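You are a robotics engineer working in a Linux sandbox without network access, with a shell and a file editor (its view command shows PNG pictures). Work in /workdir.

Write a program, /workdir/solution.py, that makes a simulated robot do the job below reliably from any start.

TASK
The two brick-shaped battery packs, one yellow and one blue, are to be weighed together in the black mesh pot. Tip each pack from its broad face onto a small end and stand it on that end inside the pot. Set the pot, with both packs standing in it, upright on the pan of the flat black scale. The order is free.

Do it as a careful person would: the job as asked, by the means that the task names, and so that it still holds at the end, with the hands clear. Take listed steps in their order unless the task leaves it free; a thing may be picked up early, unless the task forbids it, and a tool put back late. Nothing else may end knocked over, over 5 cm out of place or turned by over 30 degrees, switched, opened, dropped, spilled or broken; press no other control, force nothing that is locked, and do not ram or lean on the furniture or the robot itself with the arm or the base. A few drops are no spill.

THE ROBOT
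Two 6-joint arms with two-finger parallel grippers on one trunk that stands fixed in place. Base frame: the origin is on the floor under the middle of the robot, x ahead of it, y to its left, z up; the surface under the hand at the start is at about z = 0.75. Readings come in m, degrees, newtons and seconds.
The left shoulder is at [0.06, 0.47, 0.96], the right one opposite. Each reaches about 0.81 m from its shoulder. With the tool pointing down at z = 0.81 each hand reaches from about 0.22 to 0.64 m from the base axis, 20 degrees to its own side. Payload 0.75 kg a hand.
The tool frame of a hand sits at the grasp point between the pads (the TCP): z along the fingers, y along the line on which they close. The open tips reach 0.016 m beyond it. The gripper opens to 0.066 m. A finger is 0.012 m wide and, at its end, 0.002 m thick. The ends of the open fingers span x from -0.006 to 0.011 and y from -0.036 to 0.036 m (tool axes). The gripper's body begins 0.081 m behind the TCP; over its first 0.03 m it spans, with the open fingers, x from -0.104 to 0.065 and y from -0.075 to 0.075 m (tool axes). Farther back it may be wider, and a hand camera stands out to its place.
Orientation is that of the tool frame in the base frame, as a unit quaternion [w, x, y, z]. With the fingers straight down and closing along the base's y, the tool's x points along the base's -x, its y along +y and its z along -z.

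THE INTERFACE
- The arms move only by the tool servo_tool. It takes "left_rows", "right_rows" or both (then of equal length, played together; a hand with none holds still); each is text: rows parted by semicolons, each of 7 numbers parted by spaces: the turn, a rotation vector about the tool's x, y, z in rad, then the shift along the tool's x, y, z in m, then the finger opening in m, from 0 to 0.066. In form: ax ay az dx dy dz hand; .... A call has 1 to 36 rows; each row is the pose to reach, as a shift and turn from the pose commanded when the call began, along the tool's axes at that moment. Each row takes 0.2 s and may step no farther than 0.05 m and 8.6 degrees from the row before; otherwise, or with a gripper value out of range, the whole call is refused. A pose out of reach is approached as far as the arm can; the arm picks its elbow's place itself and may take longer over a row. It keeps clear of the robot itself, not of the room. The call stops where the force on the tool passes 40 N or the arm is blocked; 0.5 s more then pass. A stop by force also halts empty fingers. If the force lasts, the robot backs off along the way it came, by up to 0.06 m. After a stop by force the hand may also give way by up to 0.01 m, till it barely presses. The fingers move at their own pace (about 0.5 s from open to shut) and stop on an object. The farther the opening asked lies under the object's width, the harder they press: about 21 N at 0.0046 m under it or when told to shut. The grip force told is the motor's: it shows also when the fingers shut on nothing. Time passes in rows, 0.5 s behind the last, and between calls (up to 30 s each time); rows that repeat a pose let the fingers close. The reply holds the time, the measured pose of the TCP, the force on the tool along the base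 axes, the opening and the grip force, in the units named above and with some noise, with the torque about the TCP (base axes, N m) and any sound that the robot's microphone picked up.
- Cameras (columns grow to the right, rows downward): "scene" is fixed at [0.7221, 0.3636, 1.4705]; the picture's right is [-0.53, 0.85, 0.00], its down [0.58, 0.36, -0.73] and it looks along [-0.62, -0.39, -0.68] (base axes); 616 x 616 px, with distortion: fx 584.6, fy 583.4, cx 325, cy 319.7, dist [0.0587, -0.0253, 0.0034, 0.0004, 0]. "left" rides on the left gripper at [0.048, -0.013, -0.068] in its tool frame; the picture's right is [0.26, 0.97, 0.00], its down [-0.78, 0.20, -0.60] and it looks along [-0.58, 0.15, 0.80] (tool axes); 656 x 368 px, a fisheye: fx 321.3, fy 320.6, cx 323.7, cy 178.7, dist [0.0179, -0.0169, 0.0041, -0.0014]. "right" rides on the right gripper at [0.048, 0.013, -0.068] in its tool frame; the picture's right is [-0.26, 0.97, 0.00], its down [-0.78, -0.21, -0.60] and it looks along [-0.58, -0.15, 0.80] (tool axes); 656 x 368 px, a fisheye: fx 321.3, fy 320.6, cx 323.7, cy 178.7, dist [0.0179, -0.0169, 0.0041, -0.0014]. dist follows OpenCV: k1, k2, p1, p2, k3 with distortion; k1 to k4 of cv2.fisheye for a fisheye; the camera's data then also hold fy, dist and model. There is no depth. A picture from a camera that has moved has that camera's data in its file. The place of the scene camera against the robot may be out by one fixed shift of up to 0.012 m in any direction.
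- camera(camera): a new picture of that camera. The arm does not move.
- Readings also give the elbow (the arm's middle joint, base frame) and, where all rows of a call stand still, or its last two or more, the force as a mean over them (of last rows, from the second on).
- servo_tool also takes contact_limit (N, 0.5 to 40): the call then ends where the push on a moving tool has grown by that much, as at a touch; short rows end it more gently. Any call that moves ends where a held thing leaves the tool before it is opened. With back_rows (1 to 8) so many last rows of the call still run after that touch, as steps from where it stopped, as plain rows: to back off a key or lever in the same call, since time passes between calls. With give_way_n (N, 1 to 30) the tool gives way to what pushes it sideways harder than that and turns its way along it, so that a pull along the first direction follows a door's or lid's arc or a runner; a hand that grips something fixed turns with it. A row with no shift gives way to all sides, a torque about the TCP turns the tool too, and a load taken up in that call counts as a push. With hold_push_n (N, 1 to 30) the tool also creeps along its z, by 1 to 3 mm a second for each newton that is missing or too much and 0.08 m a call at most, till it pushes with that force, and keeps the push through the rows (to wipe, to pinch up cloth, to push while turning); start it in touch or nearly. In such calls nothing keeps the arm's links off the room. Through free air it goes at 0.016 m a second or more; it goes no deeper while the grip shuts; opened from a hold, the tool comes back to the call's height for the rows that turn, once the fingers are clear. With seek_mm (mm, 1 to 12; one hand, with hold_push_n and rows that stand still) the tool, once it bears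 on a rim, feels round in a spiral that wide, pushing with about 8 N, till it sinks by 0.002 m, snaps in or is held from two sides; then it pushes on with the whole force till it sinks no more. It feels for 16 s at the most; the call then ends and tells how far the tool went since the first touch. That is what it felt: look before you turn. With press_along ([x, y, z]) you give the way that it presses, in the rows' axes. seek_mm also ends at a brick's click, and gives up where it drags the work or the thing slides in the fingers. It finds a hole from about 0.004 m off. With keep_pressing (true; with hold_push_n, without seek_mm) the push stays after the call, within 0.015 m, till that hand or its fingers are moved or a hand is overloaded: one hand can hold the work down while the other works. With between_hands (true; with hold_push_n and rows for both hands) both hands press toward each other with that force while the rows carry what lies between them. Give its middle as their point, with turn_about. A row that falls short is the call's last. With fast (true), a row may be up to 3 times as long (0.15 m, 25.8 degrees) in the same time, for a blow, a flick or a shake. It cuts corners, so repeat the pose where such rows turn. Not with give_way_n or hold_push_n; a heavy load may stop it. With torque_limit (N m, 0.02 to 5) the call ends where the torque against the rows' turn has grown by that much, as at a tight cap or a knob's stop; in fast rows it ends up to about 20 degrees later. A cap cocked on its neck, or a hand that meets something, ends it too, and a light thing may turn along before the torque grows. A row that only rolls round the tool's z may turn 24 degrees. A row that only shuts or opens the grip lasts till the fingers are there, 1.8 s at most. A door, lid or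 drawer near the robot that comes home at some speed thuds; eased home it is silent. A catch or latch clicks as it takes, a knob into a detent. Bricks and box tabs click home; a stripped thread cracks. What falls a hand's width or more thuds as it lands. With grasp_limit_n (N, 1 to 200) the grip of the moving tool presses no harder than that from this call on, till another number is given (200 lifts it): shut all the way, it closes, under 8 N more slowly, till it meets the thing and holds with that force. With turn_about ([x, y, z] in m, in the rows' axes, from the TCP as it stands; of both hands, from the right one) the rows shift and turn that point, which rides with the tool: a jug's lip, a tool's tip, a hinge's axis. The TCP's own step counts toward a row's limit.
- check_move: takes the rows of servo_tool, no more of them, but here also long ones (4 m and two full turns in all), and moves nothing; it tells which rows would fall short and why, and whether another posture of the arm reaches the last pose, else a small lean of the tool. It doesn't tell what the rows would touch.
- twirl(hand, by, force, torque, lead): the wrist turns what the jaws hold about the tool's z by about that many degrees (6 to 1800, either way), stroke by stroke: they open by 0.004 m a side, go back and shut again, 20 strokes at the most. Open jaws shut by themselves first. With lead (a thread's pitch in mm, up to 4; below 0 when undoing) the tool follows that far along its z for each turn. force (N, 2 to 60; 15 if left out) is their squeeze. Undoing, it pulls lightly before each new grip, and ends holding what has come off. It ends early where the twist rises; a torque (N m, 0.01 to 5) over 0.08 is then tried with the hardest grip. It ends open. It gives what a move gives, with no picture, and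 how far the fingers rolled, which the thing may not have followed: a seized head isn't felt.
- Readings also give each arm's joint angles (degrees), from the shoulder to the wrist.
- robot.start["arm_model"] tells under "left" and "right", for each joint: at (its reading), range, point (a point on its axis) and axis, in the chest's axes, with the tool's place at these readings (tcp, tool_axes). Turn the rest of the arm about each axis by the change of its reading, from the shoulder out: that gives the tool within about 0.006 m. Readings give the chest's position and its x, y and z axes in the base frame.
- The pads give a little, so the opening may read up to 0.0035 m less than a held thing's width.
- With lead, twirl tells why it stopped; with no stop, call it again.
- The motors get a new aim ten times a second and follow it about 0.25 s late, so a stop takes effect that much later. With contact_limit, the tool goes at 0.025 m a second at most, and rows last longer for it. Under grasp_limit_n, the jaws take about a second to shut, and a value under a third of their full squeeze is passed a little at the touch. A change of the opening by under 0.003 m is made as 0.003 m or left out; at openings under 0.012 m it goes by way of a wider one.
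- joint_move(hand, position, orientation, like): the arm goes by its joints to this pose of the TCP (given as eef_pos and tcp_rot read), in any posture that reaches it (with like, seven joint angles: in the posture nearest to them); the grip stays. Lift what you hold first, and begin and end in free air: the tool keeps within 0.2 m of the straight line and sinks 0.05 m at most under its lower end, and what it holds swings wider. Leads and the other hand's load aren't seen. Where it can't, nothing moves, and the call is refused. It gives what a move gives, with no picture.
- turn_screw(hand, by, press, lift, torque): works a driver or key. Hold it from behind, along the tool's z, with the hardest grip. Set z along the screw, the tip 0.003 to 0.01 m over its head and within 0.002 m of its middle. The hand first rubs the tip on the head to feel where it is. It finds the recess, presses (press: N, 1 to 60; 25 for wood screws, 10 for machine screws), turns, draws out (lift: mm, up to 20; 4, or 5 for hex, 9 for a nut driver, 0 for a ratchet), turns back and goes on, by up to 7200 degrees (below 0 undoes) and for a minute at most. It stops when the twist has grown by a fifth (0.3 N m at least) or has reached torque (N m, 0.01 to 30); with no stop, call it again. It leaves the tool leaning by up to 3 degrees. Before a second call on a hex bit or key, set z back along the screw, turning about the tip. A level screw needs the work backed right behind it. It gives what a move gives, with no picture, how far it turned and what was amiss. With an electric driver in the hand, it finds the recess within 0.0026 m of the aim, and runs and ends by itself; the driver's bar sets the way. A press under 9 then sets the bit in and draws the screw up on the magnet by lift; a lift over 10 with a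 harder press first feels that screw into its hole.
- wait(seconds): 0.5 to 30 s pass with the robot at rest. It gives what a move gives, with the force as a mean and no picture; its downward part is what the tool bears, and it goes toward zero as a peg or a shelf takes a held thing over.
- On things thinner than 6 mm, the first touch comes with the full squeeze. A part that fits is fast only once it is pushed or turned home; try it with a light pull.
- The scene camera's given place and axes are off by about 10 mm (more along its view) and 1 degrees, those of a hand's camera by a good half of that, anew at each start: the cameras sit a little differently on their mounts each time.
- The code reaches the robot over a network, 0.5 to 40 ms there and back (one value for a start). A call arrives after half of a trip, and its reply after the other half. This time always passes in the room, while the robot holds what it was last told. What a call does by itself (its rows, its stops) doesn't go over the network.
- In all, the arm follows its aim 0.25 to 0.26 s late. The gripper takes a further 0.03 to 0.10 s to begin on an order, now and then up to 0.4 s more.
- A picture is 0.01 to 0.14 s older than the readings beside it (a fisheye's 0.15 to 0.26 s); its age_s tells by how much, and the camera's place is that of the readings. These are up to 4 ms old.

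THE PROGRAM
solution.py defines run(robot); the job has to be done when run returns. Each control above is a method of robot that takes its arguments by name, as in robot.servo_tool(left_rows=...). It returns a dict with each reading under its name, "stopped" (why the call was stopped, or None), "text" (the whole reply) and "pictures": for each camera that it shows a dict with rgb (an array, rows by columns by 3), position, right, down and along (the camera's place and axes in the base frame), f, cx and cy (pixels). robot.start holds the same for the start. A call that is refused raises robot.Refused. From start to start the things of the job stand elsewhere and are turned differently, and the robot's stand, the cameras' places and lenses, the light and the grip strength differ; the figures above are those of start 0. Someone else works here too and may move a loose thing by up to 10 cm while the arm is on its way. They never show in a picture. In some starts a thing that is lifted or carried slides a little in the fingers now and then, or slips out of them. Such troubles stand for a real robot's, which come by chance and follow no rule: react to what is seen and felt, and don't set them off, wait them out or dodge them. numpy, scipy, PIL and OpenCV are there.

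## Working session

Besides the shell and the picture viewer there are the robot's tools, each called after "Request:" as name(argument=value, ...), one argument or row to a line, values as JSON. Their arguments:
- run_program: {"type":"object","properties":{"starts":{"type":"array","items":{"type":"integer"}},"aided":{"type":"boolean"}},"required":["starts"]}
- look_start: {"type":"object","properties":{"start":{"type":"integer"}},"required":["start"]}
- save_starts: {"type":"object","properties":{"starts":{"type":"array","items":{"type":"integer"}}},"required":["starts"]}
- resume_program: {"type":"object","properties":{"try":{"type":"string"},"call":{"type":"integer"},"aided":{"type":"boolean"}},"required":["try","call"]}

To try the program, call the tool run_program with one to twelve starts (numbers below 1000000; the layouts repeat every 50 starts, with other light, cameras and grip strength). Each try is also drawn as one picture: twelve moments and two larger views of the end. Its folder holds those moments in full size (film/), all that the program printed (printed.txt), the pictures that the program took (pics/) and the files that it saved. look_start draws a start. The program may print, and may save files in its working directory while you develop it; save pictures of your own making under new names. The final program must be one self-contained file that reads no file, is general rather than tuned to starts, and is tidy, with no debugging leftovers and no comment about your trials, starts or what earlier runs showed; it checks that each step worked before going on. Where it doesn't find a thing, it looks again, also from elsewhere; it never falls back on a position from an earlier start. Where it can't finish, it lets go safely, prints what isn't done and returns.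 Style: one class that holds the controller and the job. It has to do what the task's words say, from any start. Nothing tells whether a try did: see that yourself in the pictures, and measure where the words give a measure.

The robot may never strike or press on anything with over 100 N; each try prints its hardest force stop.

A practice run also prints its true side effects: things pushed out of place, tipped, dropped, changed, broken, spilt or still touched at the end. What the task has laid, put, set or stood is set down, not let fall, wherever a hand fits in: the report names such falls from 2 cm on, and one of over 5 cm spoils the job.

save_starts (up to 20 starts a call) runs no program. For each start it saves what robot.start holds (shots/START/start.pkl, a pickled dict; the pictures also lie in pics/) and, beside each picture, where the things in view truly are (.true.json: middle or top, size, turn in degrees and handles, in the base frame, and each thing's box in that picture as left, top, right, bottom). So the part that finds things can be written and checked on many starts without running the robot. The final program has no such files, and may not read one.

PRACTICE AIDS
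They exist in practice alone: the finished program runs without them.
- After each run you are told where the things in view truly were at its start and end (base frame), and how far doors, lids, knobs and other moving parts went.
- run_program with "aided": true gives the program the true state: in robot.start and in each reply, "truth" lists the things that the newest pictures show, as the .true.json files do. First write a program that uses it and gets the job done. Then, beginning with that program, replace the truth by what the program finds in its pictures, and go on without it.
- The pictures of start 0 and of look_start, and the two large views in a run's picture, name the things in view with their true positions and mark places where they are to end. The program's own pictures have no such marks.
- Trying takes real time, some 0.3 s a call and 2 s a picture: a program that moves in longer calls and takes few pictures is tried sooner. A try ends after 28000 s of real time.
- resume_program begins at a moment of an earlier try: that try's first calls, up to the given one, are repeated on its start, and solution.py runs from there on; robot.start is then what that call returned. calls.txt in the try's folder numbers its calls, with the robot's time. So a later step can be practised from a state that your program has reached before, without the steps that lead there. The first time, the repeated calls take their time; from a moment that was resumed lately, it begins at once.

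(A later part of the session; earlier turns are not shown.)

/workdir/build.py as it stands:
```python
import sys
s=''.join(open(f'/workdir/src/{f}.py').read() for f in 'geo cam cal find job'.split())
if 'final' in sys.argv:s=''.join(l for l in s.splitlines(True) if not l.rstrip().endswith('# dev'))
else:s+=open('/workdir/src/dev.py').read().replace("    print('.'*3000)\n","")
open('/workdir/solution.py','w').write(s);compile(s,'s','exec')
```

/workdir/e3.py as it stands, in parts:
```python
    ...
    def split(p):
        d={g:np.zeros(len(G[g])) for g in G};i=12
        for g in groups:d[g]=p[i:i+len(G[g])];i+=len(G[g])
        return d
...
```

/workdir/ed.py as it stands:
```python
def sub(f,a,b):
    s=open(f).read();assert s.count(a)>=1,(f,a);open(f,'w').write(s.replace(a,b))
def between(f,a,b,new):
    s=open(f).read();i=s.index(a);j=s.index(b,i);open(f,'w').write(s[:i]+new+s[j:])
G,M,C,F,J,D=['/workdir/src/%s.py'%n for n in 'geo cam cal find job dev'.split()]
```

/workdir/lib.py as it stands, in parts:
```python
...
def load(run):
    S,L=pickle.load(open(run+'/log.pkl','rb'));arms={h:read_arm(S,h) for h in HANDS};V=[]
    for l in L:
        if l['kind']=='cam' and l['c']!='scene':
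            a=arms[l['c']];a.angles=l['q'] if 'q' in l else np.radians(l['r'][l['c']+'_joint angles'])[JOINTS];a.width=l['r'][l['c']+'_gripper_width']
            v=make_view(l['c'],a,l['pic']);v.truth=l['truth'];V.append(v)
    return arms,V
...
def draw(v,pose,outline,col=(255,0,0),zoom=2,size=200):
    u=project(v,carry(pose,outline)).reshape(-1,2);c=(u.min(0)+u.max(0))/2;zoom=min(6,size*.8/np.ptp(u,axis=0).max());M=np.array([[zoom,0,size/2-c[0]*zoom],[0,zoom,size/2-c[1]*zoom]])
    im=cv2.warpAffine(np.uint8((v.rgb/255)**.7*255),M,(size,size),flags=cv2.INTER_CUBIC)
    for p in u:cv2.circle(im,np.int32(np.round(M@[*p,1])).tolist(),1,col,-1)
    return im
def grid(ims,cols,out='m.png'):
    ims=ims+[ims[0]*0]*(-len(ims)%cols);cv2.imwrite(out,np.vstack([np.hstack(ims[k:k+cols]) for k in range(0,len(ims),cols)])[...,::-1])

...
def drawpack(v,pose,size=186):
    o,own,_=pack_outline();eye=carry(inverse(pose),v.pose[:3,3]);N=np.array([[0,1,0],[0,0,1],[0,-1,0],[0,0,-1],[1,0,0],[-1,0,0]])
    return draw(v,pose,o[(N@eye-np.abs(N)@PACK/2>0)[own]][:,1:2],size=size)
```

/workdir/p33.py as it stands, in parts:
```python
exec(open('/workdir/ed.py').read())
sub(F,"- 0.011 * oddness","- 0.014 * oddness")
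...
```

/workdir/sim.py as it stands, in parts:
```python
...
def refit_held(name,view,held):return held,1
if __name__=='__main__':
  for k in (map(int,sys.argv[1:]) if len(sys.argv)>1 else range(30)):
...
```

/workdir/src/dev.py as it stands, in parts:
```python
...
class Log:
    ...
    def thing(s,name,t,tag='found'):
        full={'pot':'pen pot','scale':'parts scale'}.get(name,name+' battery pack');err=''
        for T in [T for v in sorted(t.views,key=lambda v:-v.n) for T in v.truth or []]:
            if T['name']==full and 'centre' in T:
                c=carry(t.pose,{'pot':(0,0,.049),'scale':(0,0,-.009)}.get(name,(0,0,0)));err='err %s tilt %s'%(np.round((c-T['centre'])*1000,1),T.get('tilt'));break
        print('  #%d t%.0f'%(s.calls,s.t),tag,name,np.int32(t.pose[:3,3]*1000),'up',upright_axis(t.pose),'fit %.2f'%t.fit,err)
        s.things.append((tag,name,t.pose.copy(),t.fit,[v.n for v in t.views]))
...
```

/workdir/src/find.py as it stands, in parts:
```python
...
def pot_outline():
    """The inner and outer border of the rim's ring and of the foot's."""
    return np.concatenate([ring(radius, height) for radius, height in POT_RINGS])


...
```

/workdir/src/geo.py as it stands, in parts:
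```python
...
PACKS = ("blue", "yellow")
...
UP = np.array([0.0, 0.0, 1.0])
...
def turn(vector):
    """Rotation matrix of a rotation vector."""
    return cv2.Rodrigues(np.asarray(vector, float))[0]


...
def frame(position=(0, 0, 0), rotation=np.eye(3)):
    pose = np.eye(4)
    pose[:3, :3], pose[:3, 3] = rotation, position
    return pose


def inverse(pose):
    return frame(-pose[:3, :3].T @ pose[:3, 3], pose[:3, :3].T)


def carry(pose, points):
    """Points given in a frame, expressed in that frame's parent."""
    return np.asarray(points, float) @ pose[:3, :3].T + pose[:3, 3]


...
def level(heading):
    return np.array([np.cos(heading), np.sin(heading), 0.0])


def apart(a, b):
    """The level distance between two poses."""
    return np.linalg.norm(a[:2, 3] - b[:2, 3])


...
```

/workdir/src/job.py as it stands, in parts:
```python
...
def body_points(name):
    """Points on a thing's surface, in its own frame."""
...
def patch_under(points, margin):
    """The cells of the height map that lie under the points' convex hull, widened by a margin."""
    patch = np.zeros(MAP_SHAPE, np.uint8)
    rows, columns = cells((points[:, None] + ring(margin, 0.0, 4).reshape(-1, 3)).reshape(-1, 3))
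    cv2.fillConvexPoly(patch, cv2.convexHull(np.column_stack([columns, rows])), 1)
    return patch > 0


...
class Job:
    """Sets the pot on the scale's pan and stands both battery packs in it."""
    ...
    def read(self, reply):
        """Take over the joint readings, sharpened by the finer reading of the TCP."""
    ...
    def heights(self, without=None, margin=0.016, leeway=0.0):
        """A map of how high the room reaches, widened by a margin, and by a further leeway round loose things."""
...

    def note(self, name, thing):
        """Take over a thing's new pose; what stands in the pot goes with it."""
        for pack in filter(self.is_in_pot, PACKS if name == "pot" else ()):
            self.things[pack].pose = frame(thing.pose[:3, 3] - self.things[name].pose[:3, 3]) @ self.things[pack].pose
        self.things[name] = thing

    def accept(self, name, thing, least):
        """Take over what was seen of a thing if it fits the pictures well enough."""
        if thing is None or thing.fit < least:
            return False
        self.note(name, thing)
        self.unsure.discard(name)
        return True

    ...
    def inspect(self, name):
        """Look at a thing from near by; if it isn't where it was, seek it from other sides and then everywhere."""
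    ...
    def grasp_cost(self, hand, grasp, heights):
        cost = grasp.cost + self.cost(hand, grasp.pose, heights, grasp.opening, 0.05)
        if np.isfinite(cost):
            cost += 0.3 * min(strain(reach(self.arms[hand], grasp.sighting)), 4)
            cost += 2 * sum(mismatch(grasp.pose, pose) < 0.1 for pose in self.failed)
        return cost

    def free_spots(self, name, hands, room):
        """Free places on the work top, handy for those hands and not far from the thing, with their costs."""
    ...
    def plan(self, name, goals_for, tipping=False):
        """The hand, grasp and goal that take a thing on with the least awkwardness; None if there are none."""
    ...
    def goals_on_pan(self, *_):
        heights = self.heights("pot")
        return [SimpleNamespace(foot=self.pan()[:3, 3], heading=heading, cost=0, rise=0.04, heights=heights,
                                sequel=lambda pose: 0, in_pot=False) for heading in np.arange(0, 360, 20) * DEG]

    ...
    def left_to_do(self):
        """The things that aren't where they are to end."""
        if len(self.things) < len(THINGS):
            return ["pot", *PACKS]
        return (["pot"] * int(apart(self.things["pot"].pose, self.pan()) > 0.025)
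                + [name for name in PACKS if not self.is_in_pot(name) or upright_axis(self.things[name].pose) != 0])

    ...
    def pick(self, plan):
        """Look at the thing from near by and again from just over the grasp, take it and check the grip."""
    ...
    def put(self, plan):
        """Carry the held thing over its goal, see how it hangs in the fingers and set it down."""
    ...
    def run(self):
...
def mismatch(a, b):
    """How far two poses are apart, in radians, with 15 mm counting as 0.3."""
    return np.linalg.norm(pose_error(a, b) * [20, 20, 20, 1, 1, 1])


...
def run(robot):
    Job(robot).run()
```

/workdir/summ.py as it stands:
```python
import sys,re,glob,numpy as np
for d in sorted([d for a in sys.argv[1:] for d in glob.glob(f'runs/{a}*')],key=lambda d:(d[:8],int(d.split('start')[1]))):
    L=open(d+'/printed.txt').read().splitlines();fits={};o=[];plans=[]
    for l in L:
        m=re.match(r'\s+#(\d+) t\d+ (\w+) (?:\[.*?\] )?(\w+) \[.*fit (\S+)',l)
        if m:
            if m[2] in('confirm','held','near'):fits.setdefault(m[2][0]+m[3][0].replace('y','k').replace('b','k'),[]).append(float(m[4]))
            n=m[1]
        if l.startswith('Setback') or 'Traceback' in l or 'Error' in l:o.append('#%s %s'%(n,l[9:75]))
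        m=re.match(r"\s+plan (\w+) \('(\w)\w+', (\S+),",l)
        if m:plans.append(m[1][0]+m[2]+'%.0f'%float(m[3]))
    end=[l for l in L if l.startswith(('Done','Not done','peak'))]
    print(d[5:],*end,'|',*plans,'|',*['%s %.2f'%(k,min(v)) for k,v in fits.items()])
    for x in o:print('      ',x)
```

```bash
cd /workdir && cat > sim2.py <<'EOF'
import sys
__name__='x'
exec(open('sim.py').read())
from multiprocessing import Pool
class Rough(Dry):
    def advance(s):
        if len(s.things)==4:
            s.step+=1
            if s.step==s.when:
                rng=s.rng;todo=s.left_to_do();name=todo[0] if todo and rng.random()<.65 else 'pot'
                for _ in range(200):
                    p=s.things[name].pose;q=frame(level(rng.uniform(0,6.3))*rng.uniform(.05,.1))@p@frame()
                    q[:3,:3]=turn(UP*rng.uniform(-.5,.5))@q[:3,:3]
                    pts=carry(q,body_points(name));H=s.heights(name,0);z=pts[:,2].min();m=patch_under(pts,.004)
                    under=s.heights(name,0)[patch_under(pts[:,:]*.5+q[:3,3]*.5,0)]
                    if H[m].max()<z+.003 and under.min()>z-.003 and pts[:,0].min()>s.front:break
                else:return Job.advance(s)
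                s.note(name,SimpleNamespace(pose=q));s.plans.append('MOVE %s %s'%(name,np.int32(q[:3,3]*1000)))
        return Job.advance(s)
def one(seed):
    j=Rough(seed%30);j.rng=np.random.default_rng(seed);j.step=0;j.when=j.rng.integers(1,7);o=io.StringIO()
    with contextlib.redirect_stdout(o):j.run()
    msgs=[l for l in o.getvalue().splitlines() if 'Setback' in l or 'leeway' in l]
    ok='Done.' in o.getvalue();worst=max(float(p.split()[1].split('(')[0]) for p in j.plans if 'MOVE' not in p) if j.plans and any('MOVE' not in p for p in j.plans) else 0
    return seed,ok,worst,' | '.join(j.plans[:9]),sorted(set(msgs))
import __main__
__main__.one=one;one.__module__='__main__'
R=Pool(2).map(one,range(int(sys.argv[1]),int(sys.argv[2])))
for r in R:
    if not r[1] or r[2]>6 or r[4]:print(*r)
print(sum(r[1] for r in R),len(R))
EOF
time python sim2.py 0 240 | cut -c1-330
```

```text
22 True 7.3 pot:r 1.9(418,-170) | blue:lT 1.9(330,0) | blue:rI 0.3 | yellow:r 2.4(409,-340) | MOVE yellow [ 480 -296  760] | yellow:rT 7.3(479,-319) | yellow:rI 0.4 []
193 True 9.4 pot:l 2.2(300,39) | pot:r 0.5(368,-120) | blue:lT 1.9(280,29) | MOVE blue [366  40 785] | blue:l 9.4(310,29) | blue:rI 0.3 | yellow:rT 0.9(490,-430) | yellow:rI 0.4 []
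240 240
real	8m19.175s
user	16m4.948s
sys	0m1.022s
```

```bash
cd /workdir && cat > p34.py <<'EOF'
exec(open('/workdir/ed.py').read())
between(J,"    def note(","    def accept(",'''    def note(self, name, thing):
        """Take over a thing's new pose; what stands in the pot goes with it, and is in doubt if that was far."""
        for pack in filter(self.is_in_pot, PACKS if name == "pot" else ()):
            self.things[pack].pose = thing.pose @ inverse(self.things[name].pose) @ self.things[pack].pose
            if apart(thing.pose, self.things[name].pose) > 0.015:
                self.unsure.add(pack)
        self.things[name] = thing

''')
sub(J,'''            cost += 2 * sum(mismatch(grasp.pose, pose) < 0.1 for pose in self.failed)
''','''            cost += 2 * sum(mismatch(grasp.pose, pose) < 0.1 for pose in self.failed)
            gaps = [apart(grasp.pose, self.things[pack].pose) for pack in filter(self.is_in_pot, PACKS)]
            cost += 3 * (min(gaps, default=1) < 0.036)
''')
EOF
python p34.py && cp src/dev.py src/dev0.py && cat >> src/dev.py <<'EOF'
_advance=Job.advance
def advance(s):
    n=sum(map(s.is_in_pot,PACKS))
    if n>getattr(s,'shoved',0) and not s.unsure-{'scale'} or (n>getattr(s,'shoved',0) and (s.inspect('pot') or True) and not s.unsure-{'scale'}):
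        s.shoved=n;print('SHOVE')
        def goals(*a):
            g=s.goals_on_pan()
            for x in g:x.foot=x.foot+[0.0,-.04,0]
            return g
        p=s.plan('pot',goals);p.goal.heading+=0.5
        s.unsure.clear();s.pick(p);s.put(p);s.failed.pop()
        return False
    return _advance(s)
Job.advance=advance
EOF
python build.py
```

```text
(no output)
```

Request:
run_program(
  starts=[51,55],
  aided=true,
)

```text
start 51: the program ran to its end; ended at 591 s after 297 calls; force stops 0; side effects: none; picture: runs/021_start51/film.png
truly, at the start (base frame, m): yellow battery pack middle [0.352, -0.354, 0.76], turned 12.0 degrees; pen pot top [0.391, 0.054, 0.754], turned 112.0 degrees; blue battery pack middle [0.373, 0.209, 0.76], turned 38.0 degrees; pen pot middle [0.391, 0.054, 0.799], turned 112.0 degrees; parts scale pan top [0.368, -0.12, 0.768], turned -90.0 degrees; parts scale middle [0.35, -0.12, 0.759], turned -90.0 degrees; brushless motor middle [0.512, 0.119, 0.762], turned -25.0 degrees; brushless motor middle [0.498, 0.168, 0.762], turned -70.0 degrees; parts scale tare button middle [0.264, -0.175, 0.769], slid to -0.0 (shut 0.0, open 0.002); orange propeller middle [0.505, 0.025, 0.753], turned -62.0 degrees; brushless motor middle [0.531, 0.074, 0.762], turned -170.0 degrees; brushless motor middle [0.549, 0.166, 0.762], turned 60.0 degrees; orange propeller middle [0.523, -0.023, 0.753], turned 13.0 degrees; throttle dial middle [0.682, -0.226, 0.787], turned to 0.0 degrees (shut 0.0, open 180.0); usb stick middle [0.593, -0.005, 0.754], turned -75.0 degrees; steel parts dish middle [0.638, 0.1, 0.771], turned -90.0 degrees
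truly, at the end (base frame, m): yellow battery pack middle [0.382, -0.132, 0.807], turned -105.0 degrees; pen pot top [0.371, -0.118, 0.772], turned 154.0 degrees; blue battery pack middle [0.355, -0.106, 0.807], turned -105.0 degrees; pen pot middle [0.371, -0.118, 0.817], turned 154.0 degrees; parts scale pan top [0.368, -0.12, 0.768], turned -90.0 degrees; parts scale tare button middle [0.264, -0.175, 0.769], slid to -0.0 (shut 0.0, open 0.002); parts scale middle [0.35, -0.12, 0.759], turned -90.0 degrees; brushless motor middle [0.498, 0.168, 0.762], turned -70.0 degrees; brushless motor middle [0.549, 0.166, 0.762], turned 60.0 degrees
truly, parts that move: parts scale tare button slides from 0 (shut) to 2 (open) mm: -0 at the start, -0 to -0 on the way, -0 at the end; throttle dial turns from 0 (shut) to 180 (open) degrees: 0 at the start, 0 to 0 on the way, 0 at the end; mouse menu button slides from 0 (shut) to 1 (open) mm: -0 at the start, -0 to -0 on the way, -0 at the end; keypad enter key slides from 0 (shut) to 1 (open) mm: -0 at the start, -0 to -0 on the way, -0 at the end; printer door turns from 0 (shut) to 115 (open) degrees: 0 at the start, 0 to 0 on the way, 0 at the end; keypad point key slides from 0 (shut) to 1 (open) mm: -0 at the start, -0 to -0 on the way, -0 at the end; keypad zero key slides from 0 (shut) to 1 (open) mm: -0 at the start, -0 to -0 on the way, -0 at the end; right arrow key slides from 0 (shut) to 1 (open) mm: -0 at the start, -0 to -0 on the way, -0 at the end
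                                                                                                                                                                                                                                                                                                                                                                                                                                                                                                                                                                                                                                                                                                                                                                                                                                                                                                                                                                                                                                                                                                                                                                                                                                                                                                                                                                                                                                                                                                                                                                                                                                                                                                                                                                                                                                                                                                                                                                                                                                                                                                                                                                                                                                                                                                                                                                                                                                                                                                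                                                                                                  .

start 55: the program ran to its end; ended at 517 s after 261 calls; force stops 0; side effects: none; picture: runs/021_start55/film.png
truly, at the start (base frame, m): yellow battery pack middle [0.327, -0.41, 0.76], turned -6.0 degrees; pen pot top [0.238, 0.074, 0.754], turned -115.0 degrees; blue battery pack middle [0.475, 0.278, 0.76], turned -151.0 degrees; pen pot middle [0.238, 0.074, 0.799], turned -115.0 degrees; parts scale pan top [0.368, -0.17, 0.768], turned -90.0 degrees; brushless motor middle [0.499, 0.118, 0.762], turned -70.0 degrees; brushless motor middle [0.512, 0.069, 0.762], turned -25.0 degrees; brushless motor middle [0.549, 0.116, 0.762], turned 60.0 degrees; brushless motor middle [0.531, 0.024, 0.762], turned -170.0 degrees; parts scale tare button middle [0.264, -0.225, 0.769], slid to -0.0 (shut 0.0, open 0.002); parts scale middle [0.35, -0.17, 0.759], turned -90.0 degrees; orange propeller middle [0.505, -0.025, 0.753], turned -62.0 degrees; insulating tape middle [0.632, 0.225, 0.759], turned -90.0 degrees; wireless mouse middle [0.614, 0.307, 0.765], turned -87.0 degrees; steel parts dish middle [0.638, 0.05, 0.771], turned -90.0 degrees; orange propeller middle [0.523, -0.073, 0.753], turned 13.0 degrees
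truly, at the end (base frame, m): yellow battery pack middle [0.352, -0.169, 0.807], turned -14.0 degrees; pen pot top [0.369, -0.169, 0.772], turned -135.0 degrees; blue battery pack middle [0.39, -0.169, 0.807], turned -14.0 degrees; pen pot middle [0.369, -0.169, 0.817], turned -135.0 degrees; parts scale pan top [0.368, -0.17, 0.768], turned -90.0 degrees; drone frame middle [0.365, 0.637, 0.78], turned -90.0 degrees; parts scale tare button middle [0.264, -0.225, 0.769], slid to -0.0 (shut 0.0, open 0.002); parts scale middle [0.35, -0.17, 0.759], turned -90.0 degrees; down arrow key middle [0.571, 0.45, 0.755], slid to -0.0 (shut 0.0, open 0.001); right arrow key middle [0.572, 0.431, 0.755], slid to -0.0 (shut 0.0, open 0.001); keypad zero key middle [0.573, 0.397, 0.755], slid to -0.0 (shut 0.0, open 0.001); keypad point key middle [0.574, 0.369, 0.755], slid to -0.0 (shut 0.0, open 0.001); up arrow key middle [0.589, 0.45, 0.756], slid to -0.0 (shut 0.0, open 0.001); keypad one key middle [0.591, 0.407, 0.756], slid to -0.0 (shut 0.0, open 0.001); keypad two key middle [0.591, 0.389, 0.756], slid to -0.0 (shut 0.0, open 0.001); keypad enter key middle [0.584, 0.351, 0.756], slid to -0.0 (shut 0.0, open 0.001)
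truly, parts that move: parts scale tare button slides from 0 (shut) to 2 (open) mm: -0 at the start, -0 to -0 on the way, -0 at the end; keypad enter key slides from 0 (shut) to 1 (open) mm: -0 at the start, -0 to -0 on the way, -0 at the end; keypad point key slides from 0 (shut) to 1 (open) mm: -0 at the start, -0 to -0 on the way, -0 at the end; mouse menu button slides from 0 (shut) to 1 (open) mm: -0 at the start, -0 to -0 on the way, -0 at the end; throttle dial turns from 0 (shut) to 180 (open) degrees: 0 at the start, 0 to 0 on the way, 0 at the end; printer door turns from 0 (shut) to 115 (open) degrees: 0 at the start, 0 to 0 on the way, 0 at the end; keypad zero key slides from 0 (shut) to 1 (open) mm: -0 at the start, -0 to -0 on the way, -0 at the end; right arrow key slides from 0 (shut) to 1 (open) mm: -0 at the start, -0 to -0 on the way, -0 at the end
                                                                                                                                                                                                                                                                                                                                                                                                                                                                                                                                                                                                                                                                                                                                                                                                                                                                                                                                                                                                                                                                                                                                                                                                                                                                                                                                                                                                                                                                                                                                                                              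                                                                                                                                                                                                                                                                                                                                                                                                                                                                                                                                                                                                                                                                                                                                                                                                                                                                                                                                                                                                                    .
```

```bash
cd /workdir && python summ.py 021; grep -v "^ *\.\?$" runs/021_start51/printed.txt | cut -c1-150 | grep -v "home\|set 0" | sed -n '/SHOVE/,$p' | head -90
```

```text
021_start51 Done. peak MB 376 | pr1 pr1 bl2 br1 pr0 pr0 yr1 yr0 yr0 pr0 pr0 pr0 pr0 | cp 0.26 hp 0.49 cs 0.37 ck 0.40 hk 0.55
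       #88 the pot isn't where it was
       #216 stopped in row 5 (right hand): the held thing left the tool; the c
       #273 the pot has been moved
       #277 the pot has been moved
021_start55 Done. peak MB 382 | pr1 pr2 bl2 br0 pr0 pr0 yr2 yr0 pr0 pr0 | cp 0.29 hp 0.54 cs 0.46 ck 0.50 hk 0.56
       #86 the pot has been moved
SHOVE
   plan pot ('right', 0.06, array([ 0.36, -0.16,  0.77]), 0, 0)
  #159 t327 confirm pot [ 364 -121  768] up 2 fit 0.71 err [-3.5 -1.4  0.2] tilt 0
  #161 t330 confirm pot [ 364 -121  768] up 2 fit 0.58 err [-3.1 -1.7  0.7] tilt 0
  #161 t330 find [0.55] pot [ 365 -121  768] up 2 fit 0.58 err [-3.  -1.6  0.5] tilt 0
   gripped 0.004
      TRUE 166 blue [ 350 -162  828] moved [ -5 -54  21] tilt 91
      TRUE 166 pen [ 368 -165  837] moved [  1 -44  20] tilt 1
  #166 t338 nominal pot [ 364 -163  791] up 2 fit 0.00 err [-3.8  1.2  3.2] tilt 1
   slide pot [ 1.75 -1.25  2.25] [ 0.67 -1.83  0.06] 0.54 [0.38]
  #166 t338 held pot [ 365 -165  788] up 2 fit 0.54 err [-3.8 -0.6  0.5] tilt 1
      TRUE 174 blue [ 351 -158  807] moved [  1   4 -21] tilt 90
      TRUE 174 pen [ 370 -161  817] moved [  2   4 -20] tilt 0
  #174 t352 confirm pot [ 365 -162  768] up 2 fit 0.76 err [-4.4 -1.9  0.3] tilt 0
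  #174 t352 confirm blue [ 347 -159  803] up 0 fit 0.58 err [-3.1 -1.3 -3.7] tilt 90
   plan pot ('right', 0.06, array([ 0.36, -0.12,  0.77]), 0, 0)
  #176 t357 confirm pot [ 365 -162  769] up 2 fit 0.75 err [-4.6 -1.8  1.7] tilt 0
  #178 t359 confirm pot [ 365 -162  768] up 2 fit 0.60 err [-4.1 -1.5  0.1] tilt 0
  #178 t359 find [0.59] pot [ 365 -163  769] up 2 fit 0.62 err [-4.5 -2.2  1.7] tilt 0
   gripped 0.0039
      TRUE 183 blue [ 363 -109  811] moved [12 49  4] tilt 87
      TRUE 183 pen [ 370 -127  822] moved [ 0 34  5] tilt 5
  #183 t368 nominal pot [ 364 -125  790] up 2 fit 0.00 err [-5.9  1.8 17.7] tilt 5
   slide pot [ 1.28 -1.83 15.85] [ 2.55 -5.39  0.01] 0.49 [0.38]
  #183 t368 held pot [ 370 -130  773] up 2 fit 0.49 err [-4.4 -1.2  0.2] tilt 5
      TRUE 191 blue [ 363 -102  807] moved [ 0  7 -4] tilt 90
      TRUE 191 pen [ 372 -121  817] moved [ 2  6 -5] tilt 0
  #191 t382 confirm pot [ 367 -121  769] up 2 fit 0.78 err [-4.2 -1.   1.2] tilt 0
  #191 t382 confirm scale [ 346 -121  768] up 2 fit 0.50 err [-3.1 -1.3  0.9] tilt 0
  #191 t382 confirm blue [ 344 -121  804] up 0 fit 0.42 err [-18.6 -19.1  -3. ] tilt 90
  #193 t385 confirm pot [ 367 -121  769] up 2 fit 0.74 err [-4.1 -0.9  1.9] tilt 0
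  #193 t385 confirm blue [ 341 -105  803] up 0 fit 0.40 err [-21.9  -3.6  -3.6] tilt 90
  #193 t385 find [0.36 0.26] blue [571  -1 759] up 1 fit 0.39 err [208.6 100.2 -47.8] tilt 90
  #195 t391 confirm pot [ 368 -122  767] up 2 fit 0.76 err [-3.6 -1.7 -0.6] tilt 0
  #195 t391 confirm blue [ 360 -104  808] up 0 fit 0.68 err [-2.7 -2.3  1.3] tilt 90
  #195 t391 confirm scale [ 347 -121  769] up 2 fit 0.64 err [-2.7 -1.3  1.4] tilt 0
   plan yellow ('right', 1.24, array([ 0.42, -0.33,  0.75]), 120, 60)
  #197 t397 confirm yellow [ 347 -354  761] up 2 fit 0.66 err [-4.5 -0.9  1.6] tilt 0
  #199 t400 confirm yellow [ 347 -355  759] up 2 fit 0.68 err [-4.3 -1.  -0. ] tilt 0
   gripped 0.0252
      TRUE 204 yellow [ 423 -326  812] moved [71 28 52] tilt 90
  #204 t412 nominal yellow [ 419 -327  811] up 0 fit 0.00 err [-3.5 -1.4 -0.9] tilt 90
   slide yellow [ 1.33  0.48 -1.22] [ 0.64 -3.7  -0.6 ] 0.55 [0.43]
  #204 t412 held yellow [ 419 -328  810] up 0 fit 0.55 err [-3.2 -2.8 -1.7] tilt 90
      TRUE 212 yellow [ 425 -328  785] moved [  2  -2 -27] tilt 90
  #212 t430 confirm pot [ 365 -113  765] up 2 fit 0.87 err [-6.3  7.1 -2.9] tilt 0
  #212 t430 confirm yellow [ 423 -331  787] up 0 fit 0.74 err [-1.5 -3.   2.8] tilt 90
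   plan yellow ('right', 0.28, array([ 0.37, -0.14,  0.77]), 113, -14)
  #214 t436 confirm yellow [ 421 -330  784] up 0 fit 0.77 err [-3.2 -2.6 -0.9] tilt 90
  #216 t439 confirm yellow [ 422 -330  783] up 0 fit 0.65 err [-2.8 -2.5 -1.5] tilt 90
   gripped 0.0192
   text sition: [0.0002, 0.0001, 0.9599] chest axes: [[1.0, 0.0, 0.0], [0.0, 1.0, 0.0], [0.0, 0.0, 1.0]] stopped in row 5 (right hand): the held thing
Setback: stopped in row 5 (right hand): the held thing left the tool; the commanded pose is now the measured one
      TRUE 225 yellow [ 431 -326  785] moved [6 2 0] tilt 90
  #225 t454 confirm yellow [ 426 -327  786] up 0 fit 0.67 err [-4.8 -1.4  1. ] tilt 90
   plan yellow ('right', 0.28, array([ 0.37, -0.14,  0.77]), 113, -14)
  #227 t457 confirm yellow [ 428 -328  782] up 0 fit 0.71 err [-2.5 -2.3 -2.4] tilt 90
  #229 t460 confirm yellow [ 427 -328  784] up 0 fit 0.65 err [-3.2 -2.1 -0.8] tilt 90
   gripped 0.0193
      TRUE 234 yellow [ 301 -151  920] moved [-130  175  135] tilt 91
  #234 t471 nominal yellow [ 298 -150  918] up 0 fit 0.00 err [-2.8  0.2 -1.2] tilt 91
   slide yellow [ 0.81 -0.62 -1.47] [ 1.77 -7.48  0.6 ] 0.63 [0.32]
  #234 t471 held yellow [ 298 -147  920] up 0 fit 0.63 err [-2.6  3.3  0.7] tilt 91
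  #234 t471 confirm pot [ 372 -122  765] up 2 fit 0.66 err [ 0.3 -1.7 -2.9] tilt 0
      TRUE 237 yellow [ 383 -142  905] moved [ 82   9 -15] tilt 93
  #237 t476 nominal yellow [ 380 -139  905] up 0 fit 0.00 err [-2.   2.6  0.8] tilt 93
  #237 t476 confirm pot [ 369 -122  768] up 2 fit 0.50 err [-3.  -1.8  0.4] tilt 0
      TRUE 250 yellow [ 388 -146  807] moved [  5  -4 -98] tilt 90
      TRUE 250 blue [ 376 -108  807] moved [13 -6  0] tilt 90
      TRUE 250 pen [ 383 -129  817] moved [11 -8  0] tilt 0
  #250 t496 confirm pot [ 379 -130  768] up 2 fit 0.70 err [-3.2 -1.5  0.2] tilt 0
  #250 t496 confirm scale [ 348 -122  768] up 2 fit 0.59 err [-1.6 -2.1  0. ] tilt 0
  #250 t496 confirm blue [ 372 -110  808] up 0 fit 0.60 err [-3.8 -2.4  1.6] tilt 90
  #250 t496 confirm yellow [ 384 -147  807] up 0 fit 0.65 err [-3.9 -1.3  0.5] tilt 90
SHOVE
   plan pot ('right', 0.05, array([ 0.37, -0.16,  0.77]), 300, 0)
  #253 t505 confirm pot [ 379 -130  769] up 2 fit 0.69 err [-3.3 -1.3  1.7] tilt 0
  #255 t508 confirm pot [ 380 -131  768] up 2 fit 0.52 err [-2.6 -2.8  0.4] tilt 0
  #255 t508 find [0.52] pot [ 381 -137  754] up 2 fit 0.53 err [ -1.7  -8.6 -13.4] tilt 0
   gripped 0.004
      TRUE 260 yellow [ 382 -175  831] moved [ -6 -29  24] tilt 90
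      TRUE 260 blue [ 356 -149  831] moved [-20 -41  24] tilt 90
      TRUE 260 pen [ 371 -162  841] moved [-12 -33  24] tilt 0
  #260 t517 nominal pot [ 366 -162  792] up 2 fit 0.00 err [-4.7 -0.4  0.3] tilt 0
   slide pot [-1.17  0.1   1.39] [-1.1  -2.46  0.11] 0.5 [0.42]
  #260 t517 held pot [ 371 -163  791] up 2 fit 0.50 err [-2.3 -1.1 -0.3] tilt 0
      TRUE 269 yellow [ 381 -173  807] moved [ -1   2 -24] tilt 90
      TRUE 269 blue [ 355 -148  807] moved [ -1   1 -24] tilt 90
      TRUE 269 pen [ 370 -161  817] moved [ -1   1 -24] tilt 0
  #269 t533 confirm pot [ 365 -161  770] up 2 fit 0.73 err [-4.7 -0.7  2.2] tilt 0
```

```bash
cd /workdir && grep -v "^ *\.\?$" runs/021_start51/printed.txt | cut -c1-150 | grep -v "home\|set 0" | sed -n '/#269 t533 confirm pot/,$p' | head -40; python - <<'EOF'
import os,sys,io,contextlib
os.environ['PARTS']='geo cam cal find job'
exec(open('/workdir/lib.py').read())
ims=[]
arms,V,things,moves,cl=pickle.load(open(f'runs/021_start51/job.pkl','rb'));byn={v.n:v for v in V}
for t in things:
    if t[4][0] in(234,255,273,277) and t[0]!='nominal':
        v=byn[t[4][0]];print(t[0],t[1],t[4],t[3]);ims.append(drawpack(v,t[2],330) if t[1]!='pot' else draw(v,t[2],pot_outline(),size=330))
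grid(ims,4)
EOF
```

```text
  #269 t533 confirm pot [ 365 -161  770] up 2 fit 0.73 err [-4.7 -0.7  2.2] tilt 0
  #269 t533 confirm blue [ 351 -148  803] up 0 fit 0.71 err [-3.7 -0.2 -3.1] tilt 90
  #269 t533 confirm yellow [ 377 -174  803] up 0 fit 0.68 err [-3.7 -1.9 -3.8] tilt 90
   plan pot ('right', 0.06, array([ 0.37, -0.12,  0.77]), 300, 0)
  #271 t536 confirm pot [ 366 -161  769] up 2 fit 0.71 err [-3.8 -0.6  1.9] tilt 0
  #273 t539 confirm pot [ 365 -163  765] up 2 fit 0.55 err [-4.8 -2.4 -2.8] tilt 0
  #273 t539 find [0.54] pot [ 365 -168  748] up 2 fit 0.56 err [ -4.2  -7.4 -19.1] tilt 0
Setback: the pot has been moved
   plan pot ('right', 0.07, array([ 0.37, -0.12,  0.77]), 100, 0)
  #277 t551 confirm pot [ 377 -157  747] up 2 fit 0.52 err [  7.    3.1 -20.6] tilt 0
  #277 t551 find [0.61] pot [ 366 -162  768] up 2 fit 0.72 err [-3.4 -1.9  1. ] tilt 0
Setback: the pot has been moved
   plan pot ('right', 0.06, array([ 0.37, -0.12,  0.77]), 120, 0)
  #279 t555 confirm pot [ 366 -162  768] up 2 fit 0.77 err [-3.4 -1.3  0.7] tilt 0
  #281 t558 confirm pot [ 366 -162  769] up 2 fit 0.65 err [-3.8 -1.3  1. ] tilt 0
   gripped 0.0039
      TRUE 286 yellow [ 379 -137  829] moved [-2 36 22] tilt 91
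      TRUE 286 blue [ 352 -112  828] moved [-3 36 21] tilt 91
      TRUE 286 pen [ 367 -124  838] moved [-3 37 21] tilt 1
  #286 t566 nominal pot [ 365 -125  790] up 2 fit 0.00 err [-0.9 -0.8  1.5] tilt 1
   slide pot [-0.11  1.2   0.95] [-0.49  0.73  0.18] 0.56 [0.41]
  #286 t566 held pot [ 364 -127  789] up 2 fit 0.56 err [-2.  -1.8  0.3] tilt 1
      TRUE 294 yellow [ 382 -132  807] moved [  3   5 -22] tilt 90
      TRUE 294 blue [ 355 -106  807] moved [  3   6 -21] tilt 90
      TRUE 294 pen [ 371 -118  817] moved [  4   6 -21] tilt 0
  #294 t580 confirm pot [ 368 -120  768] up 2 fit 0.74 err [-3.  -2.4  0.6] tilt 0
  #294 t580 confirm scale [ 347 -122  768] up 2 fit 0.70 err [-2.8 -2.   0.8] tilt 0
  #294 t580 confirm blue [ 356 -106  810] up 0 fit 0.43 err [ 1.9 -1.   4. ] tilt 90
  #294 t580 confirm yellow [ 378 -132  803] up 0 fit 0.64 err [-3.2 -0.8 -4. ] tilt 90
  #296 t583 confirm pot [ 367 -120  769] up 2 fit 0.70 err [-3.1 -2.3  1.5] tilt 0
  #296 t583 confirm blue [ 351 -108  808] up 0 fit 0.58 err [-3.  -2.7  1.5] tilt 90
Done.
peak MB 376
held yellow [234] 0.6347158543988551
confirm pot [234] 0.6640725135803223
confirm pot [255] 0.5210066437721252
find [0.52] pot [255] 0.5326746702194214
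confirm pot [273] 0.552715539932251
find [0.54] pot [273] 0.5569838285446167
confirm pot [277] 0.5186058878898621
find [0.61] pot [277] 0.7199298739433289
```

View /workdir/m.png

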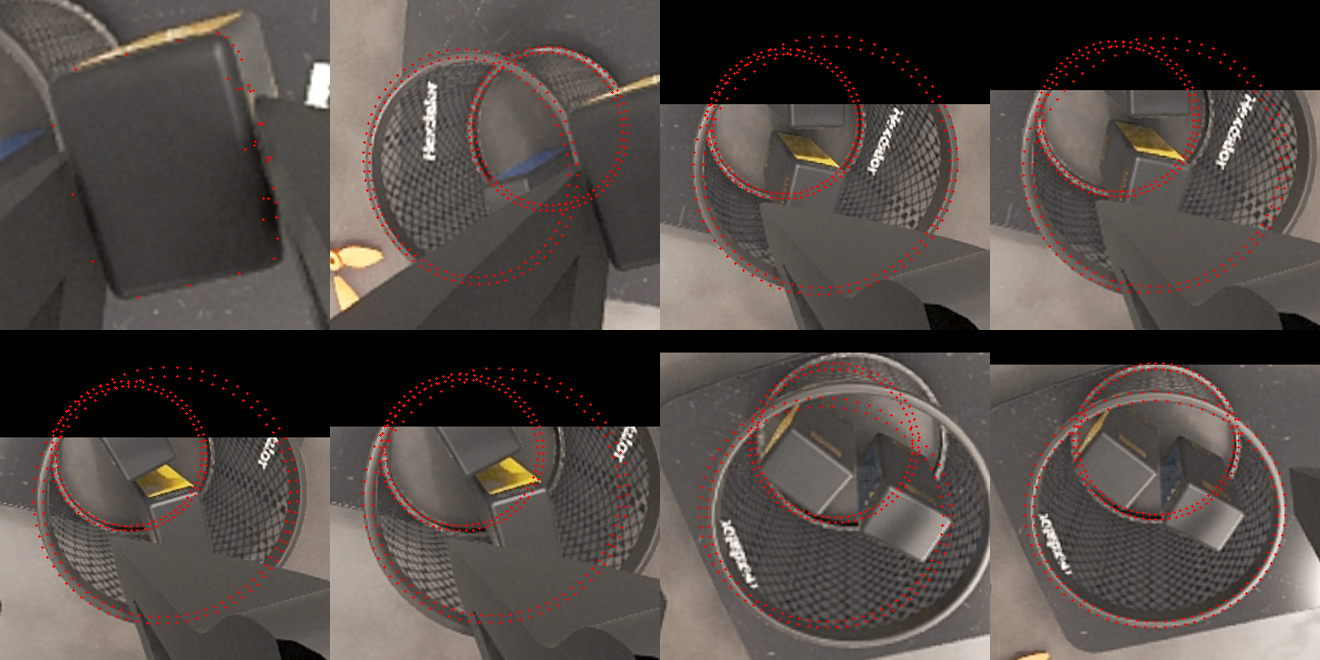

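```bash
cd /workdir && cp src/dev0.py src/dev.py && python build.py && wc -l src/*.py solution.py && cat build.py ed.py
```

```text
   139 src/cal.py
    95 src/cam.py
    42 src/dev.py
    42 src/dev0.py
   219 src/find.py
   229 src/geo.py
   712 src/job.py
  1436 solution.py
  2914 total
import sys
s=''.join(open(f'/workdir/src/{f}.py').read() for f in 'geo cam cal find job'.split())
if 'final' in sys.argv:s=''.join(l for l in s.splitlines(True) if not l.rstrip().endswith('# dev'))
else:s+=open('/workdir/src/dev.py').read().replace("    print('.'*3000)\n","")
open('/workdir/solution.py','w').write(s);compile(s,'s','exec')
def sub(f,a,b):
    s=open(f).read();assert s.count(a)>=1,(f,a);open(f,'w').write(s.replace(a,b))
def between(f,a,b,new):
    s=open(f).read();i=s.index(a);j=s.index(b,i);open(f,'w').write(s[:i]+new+s[j:])
G,M,C,F,J,D=['/workdir/src/%s.py'%n for n in 'geo cam cal find job dev'.split()]
```

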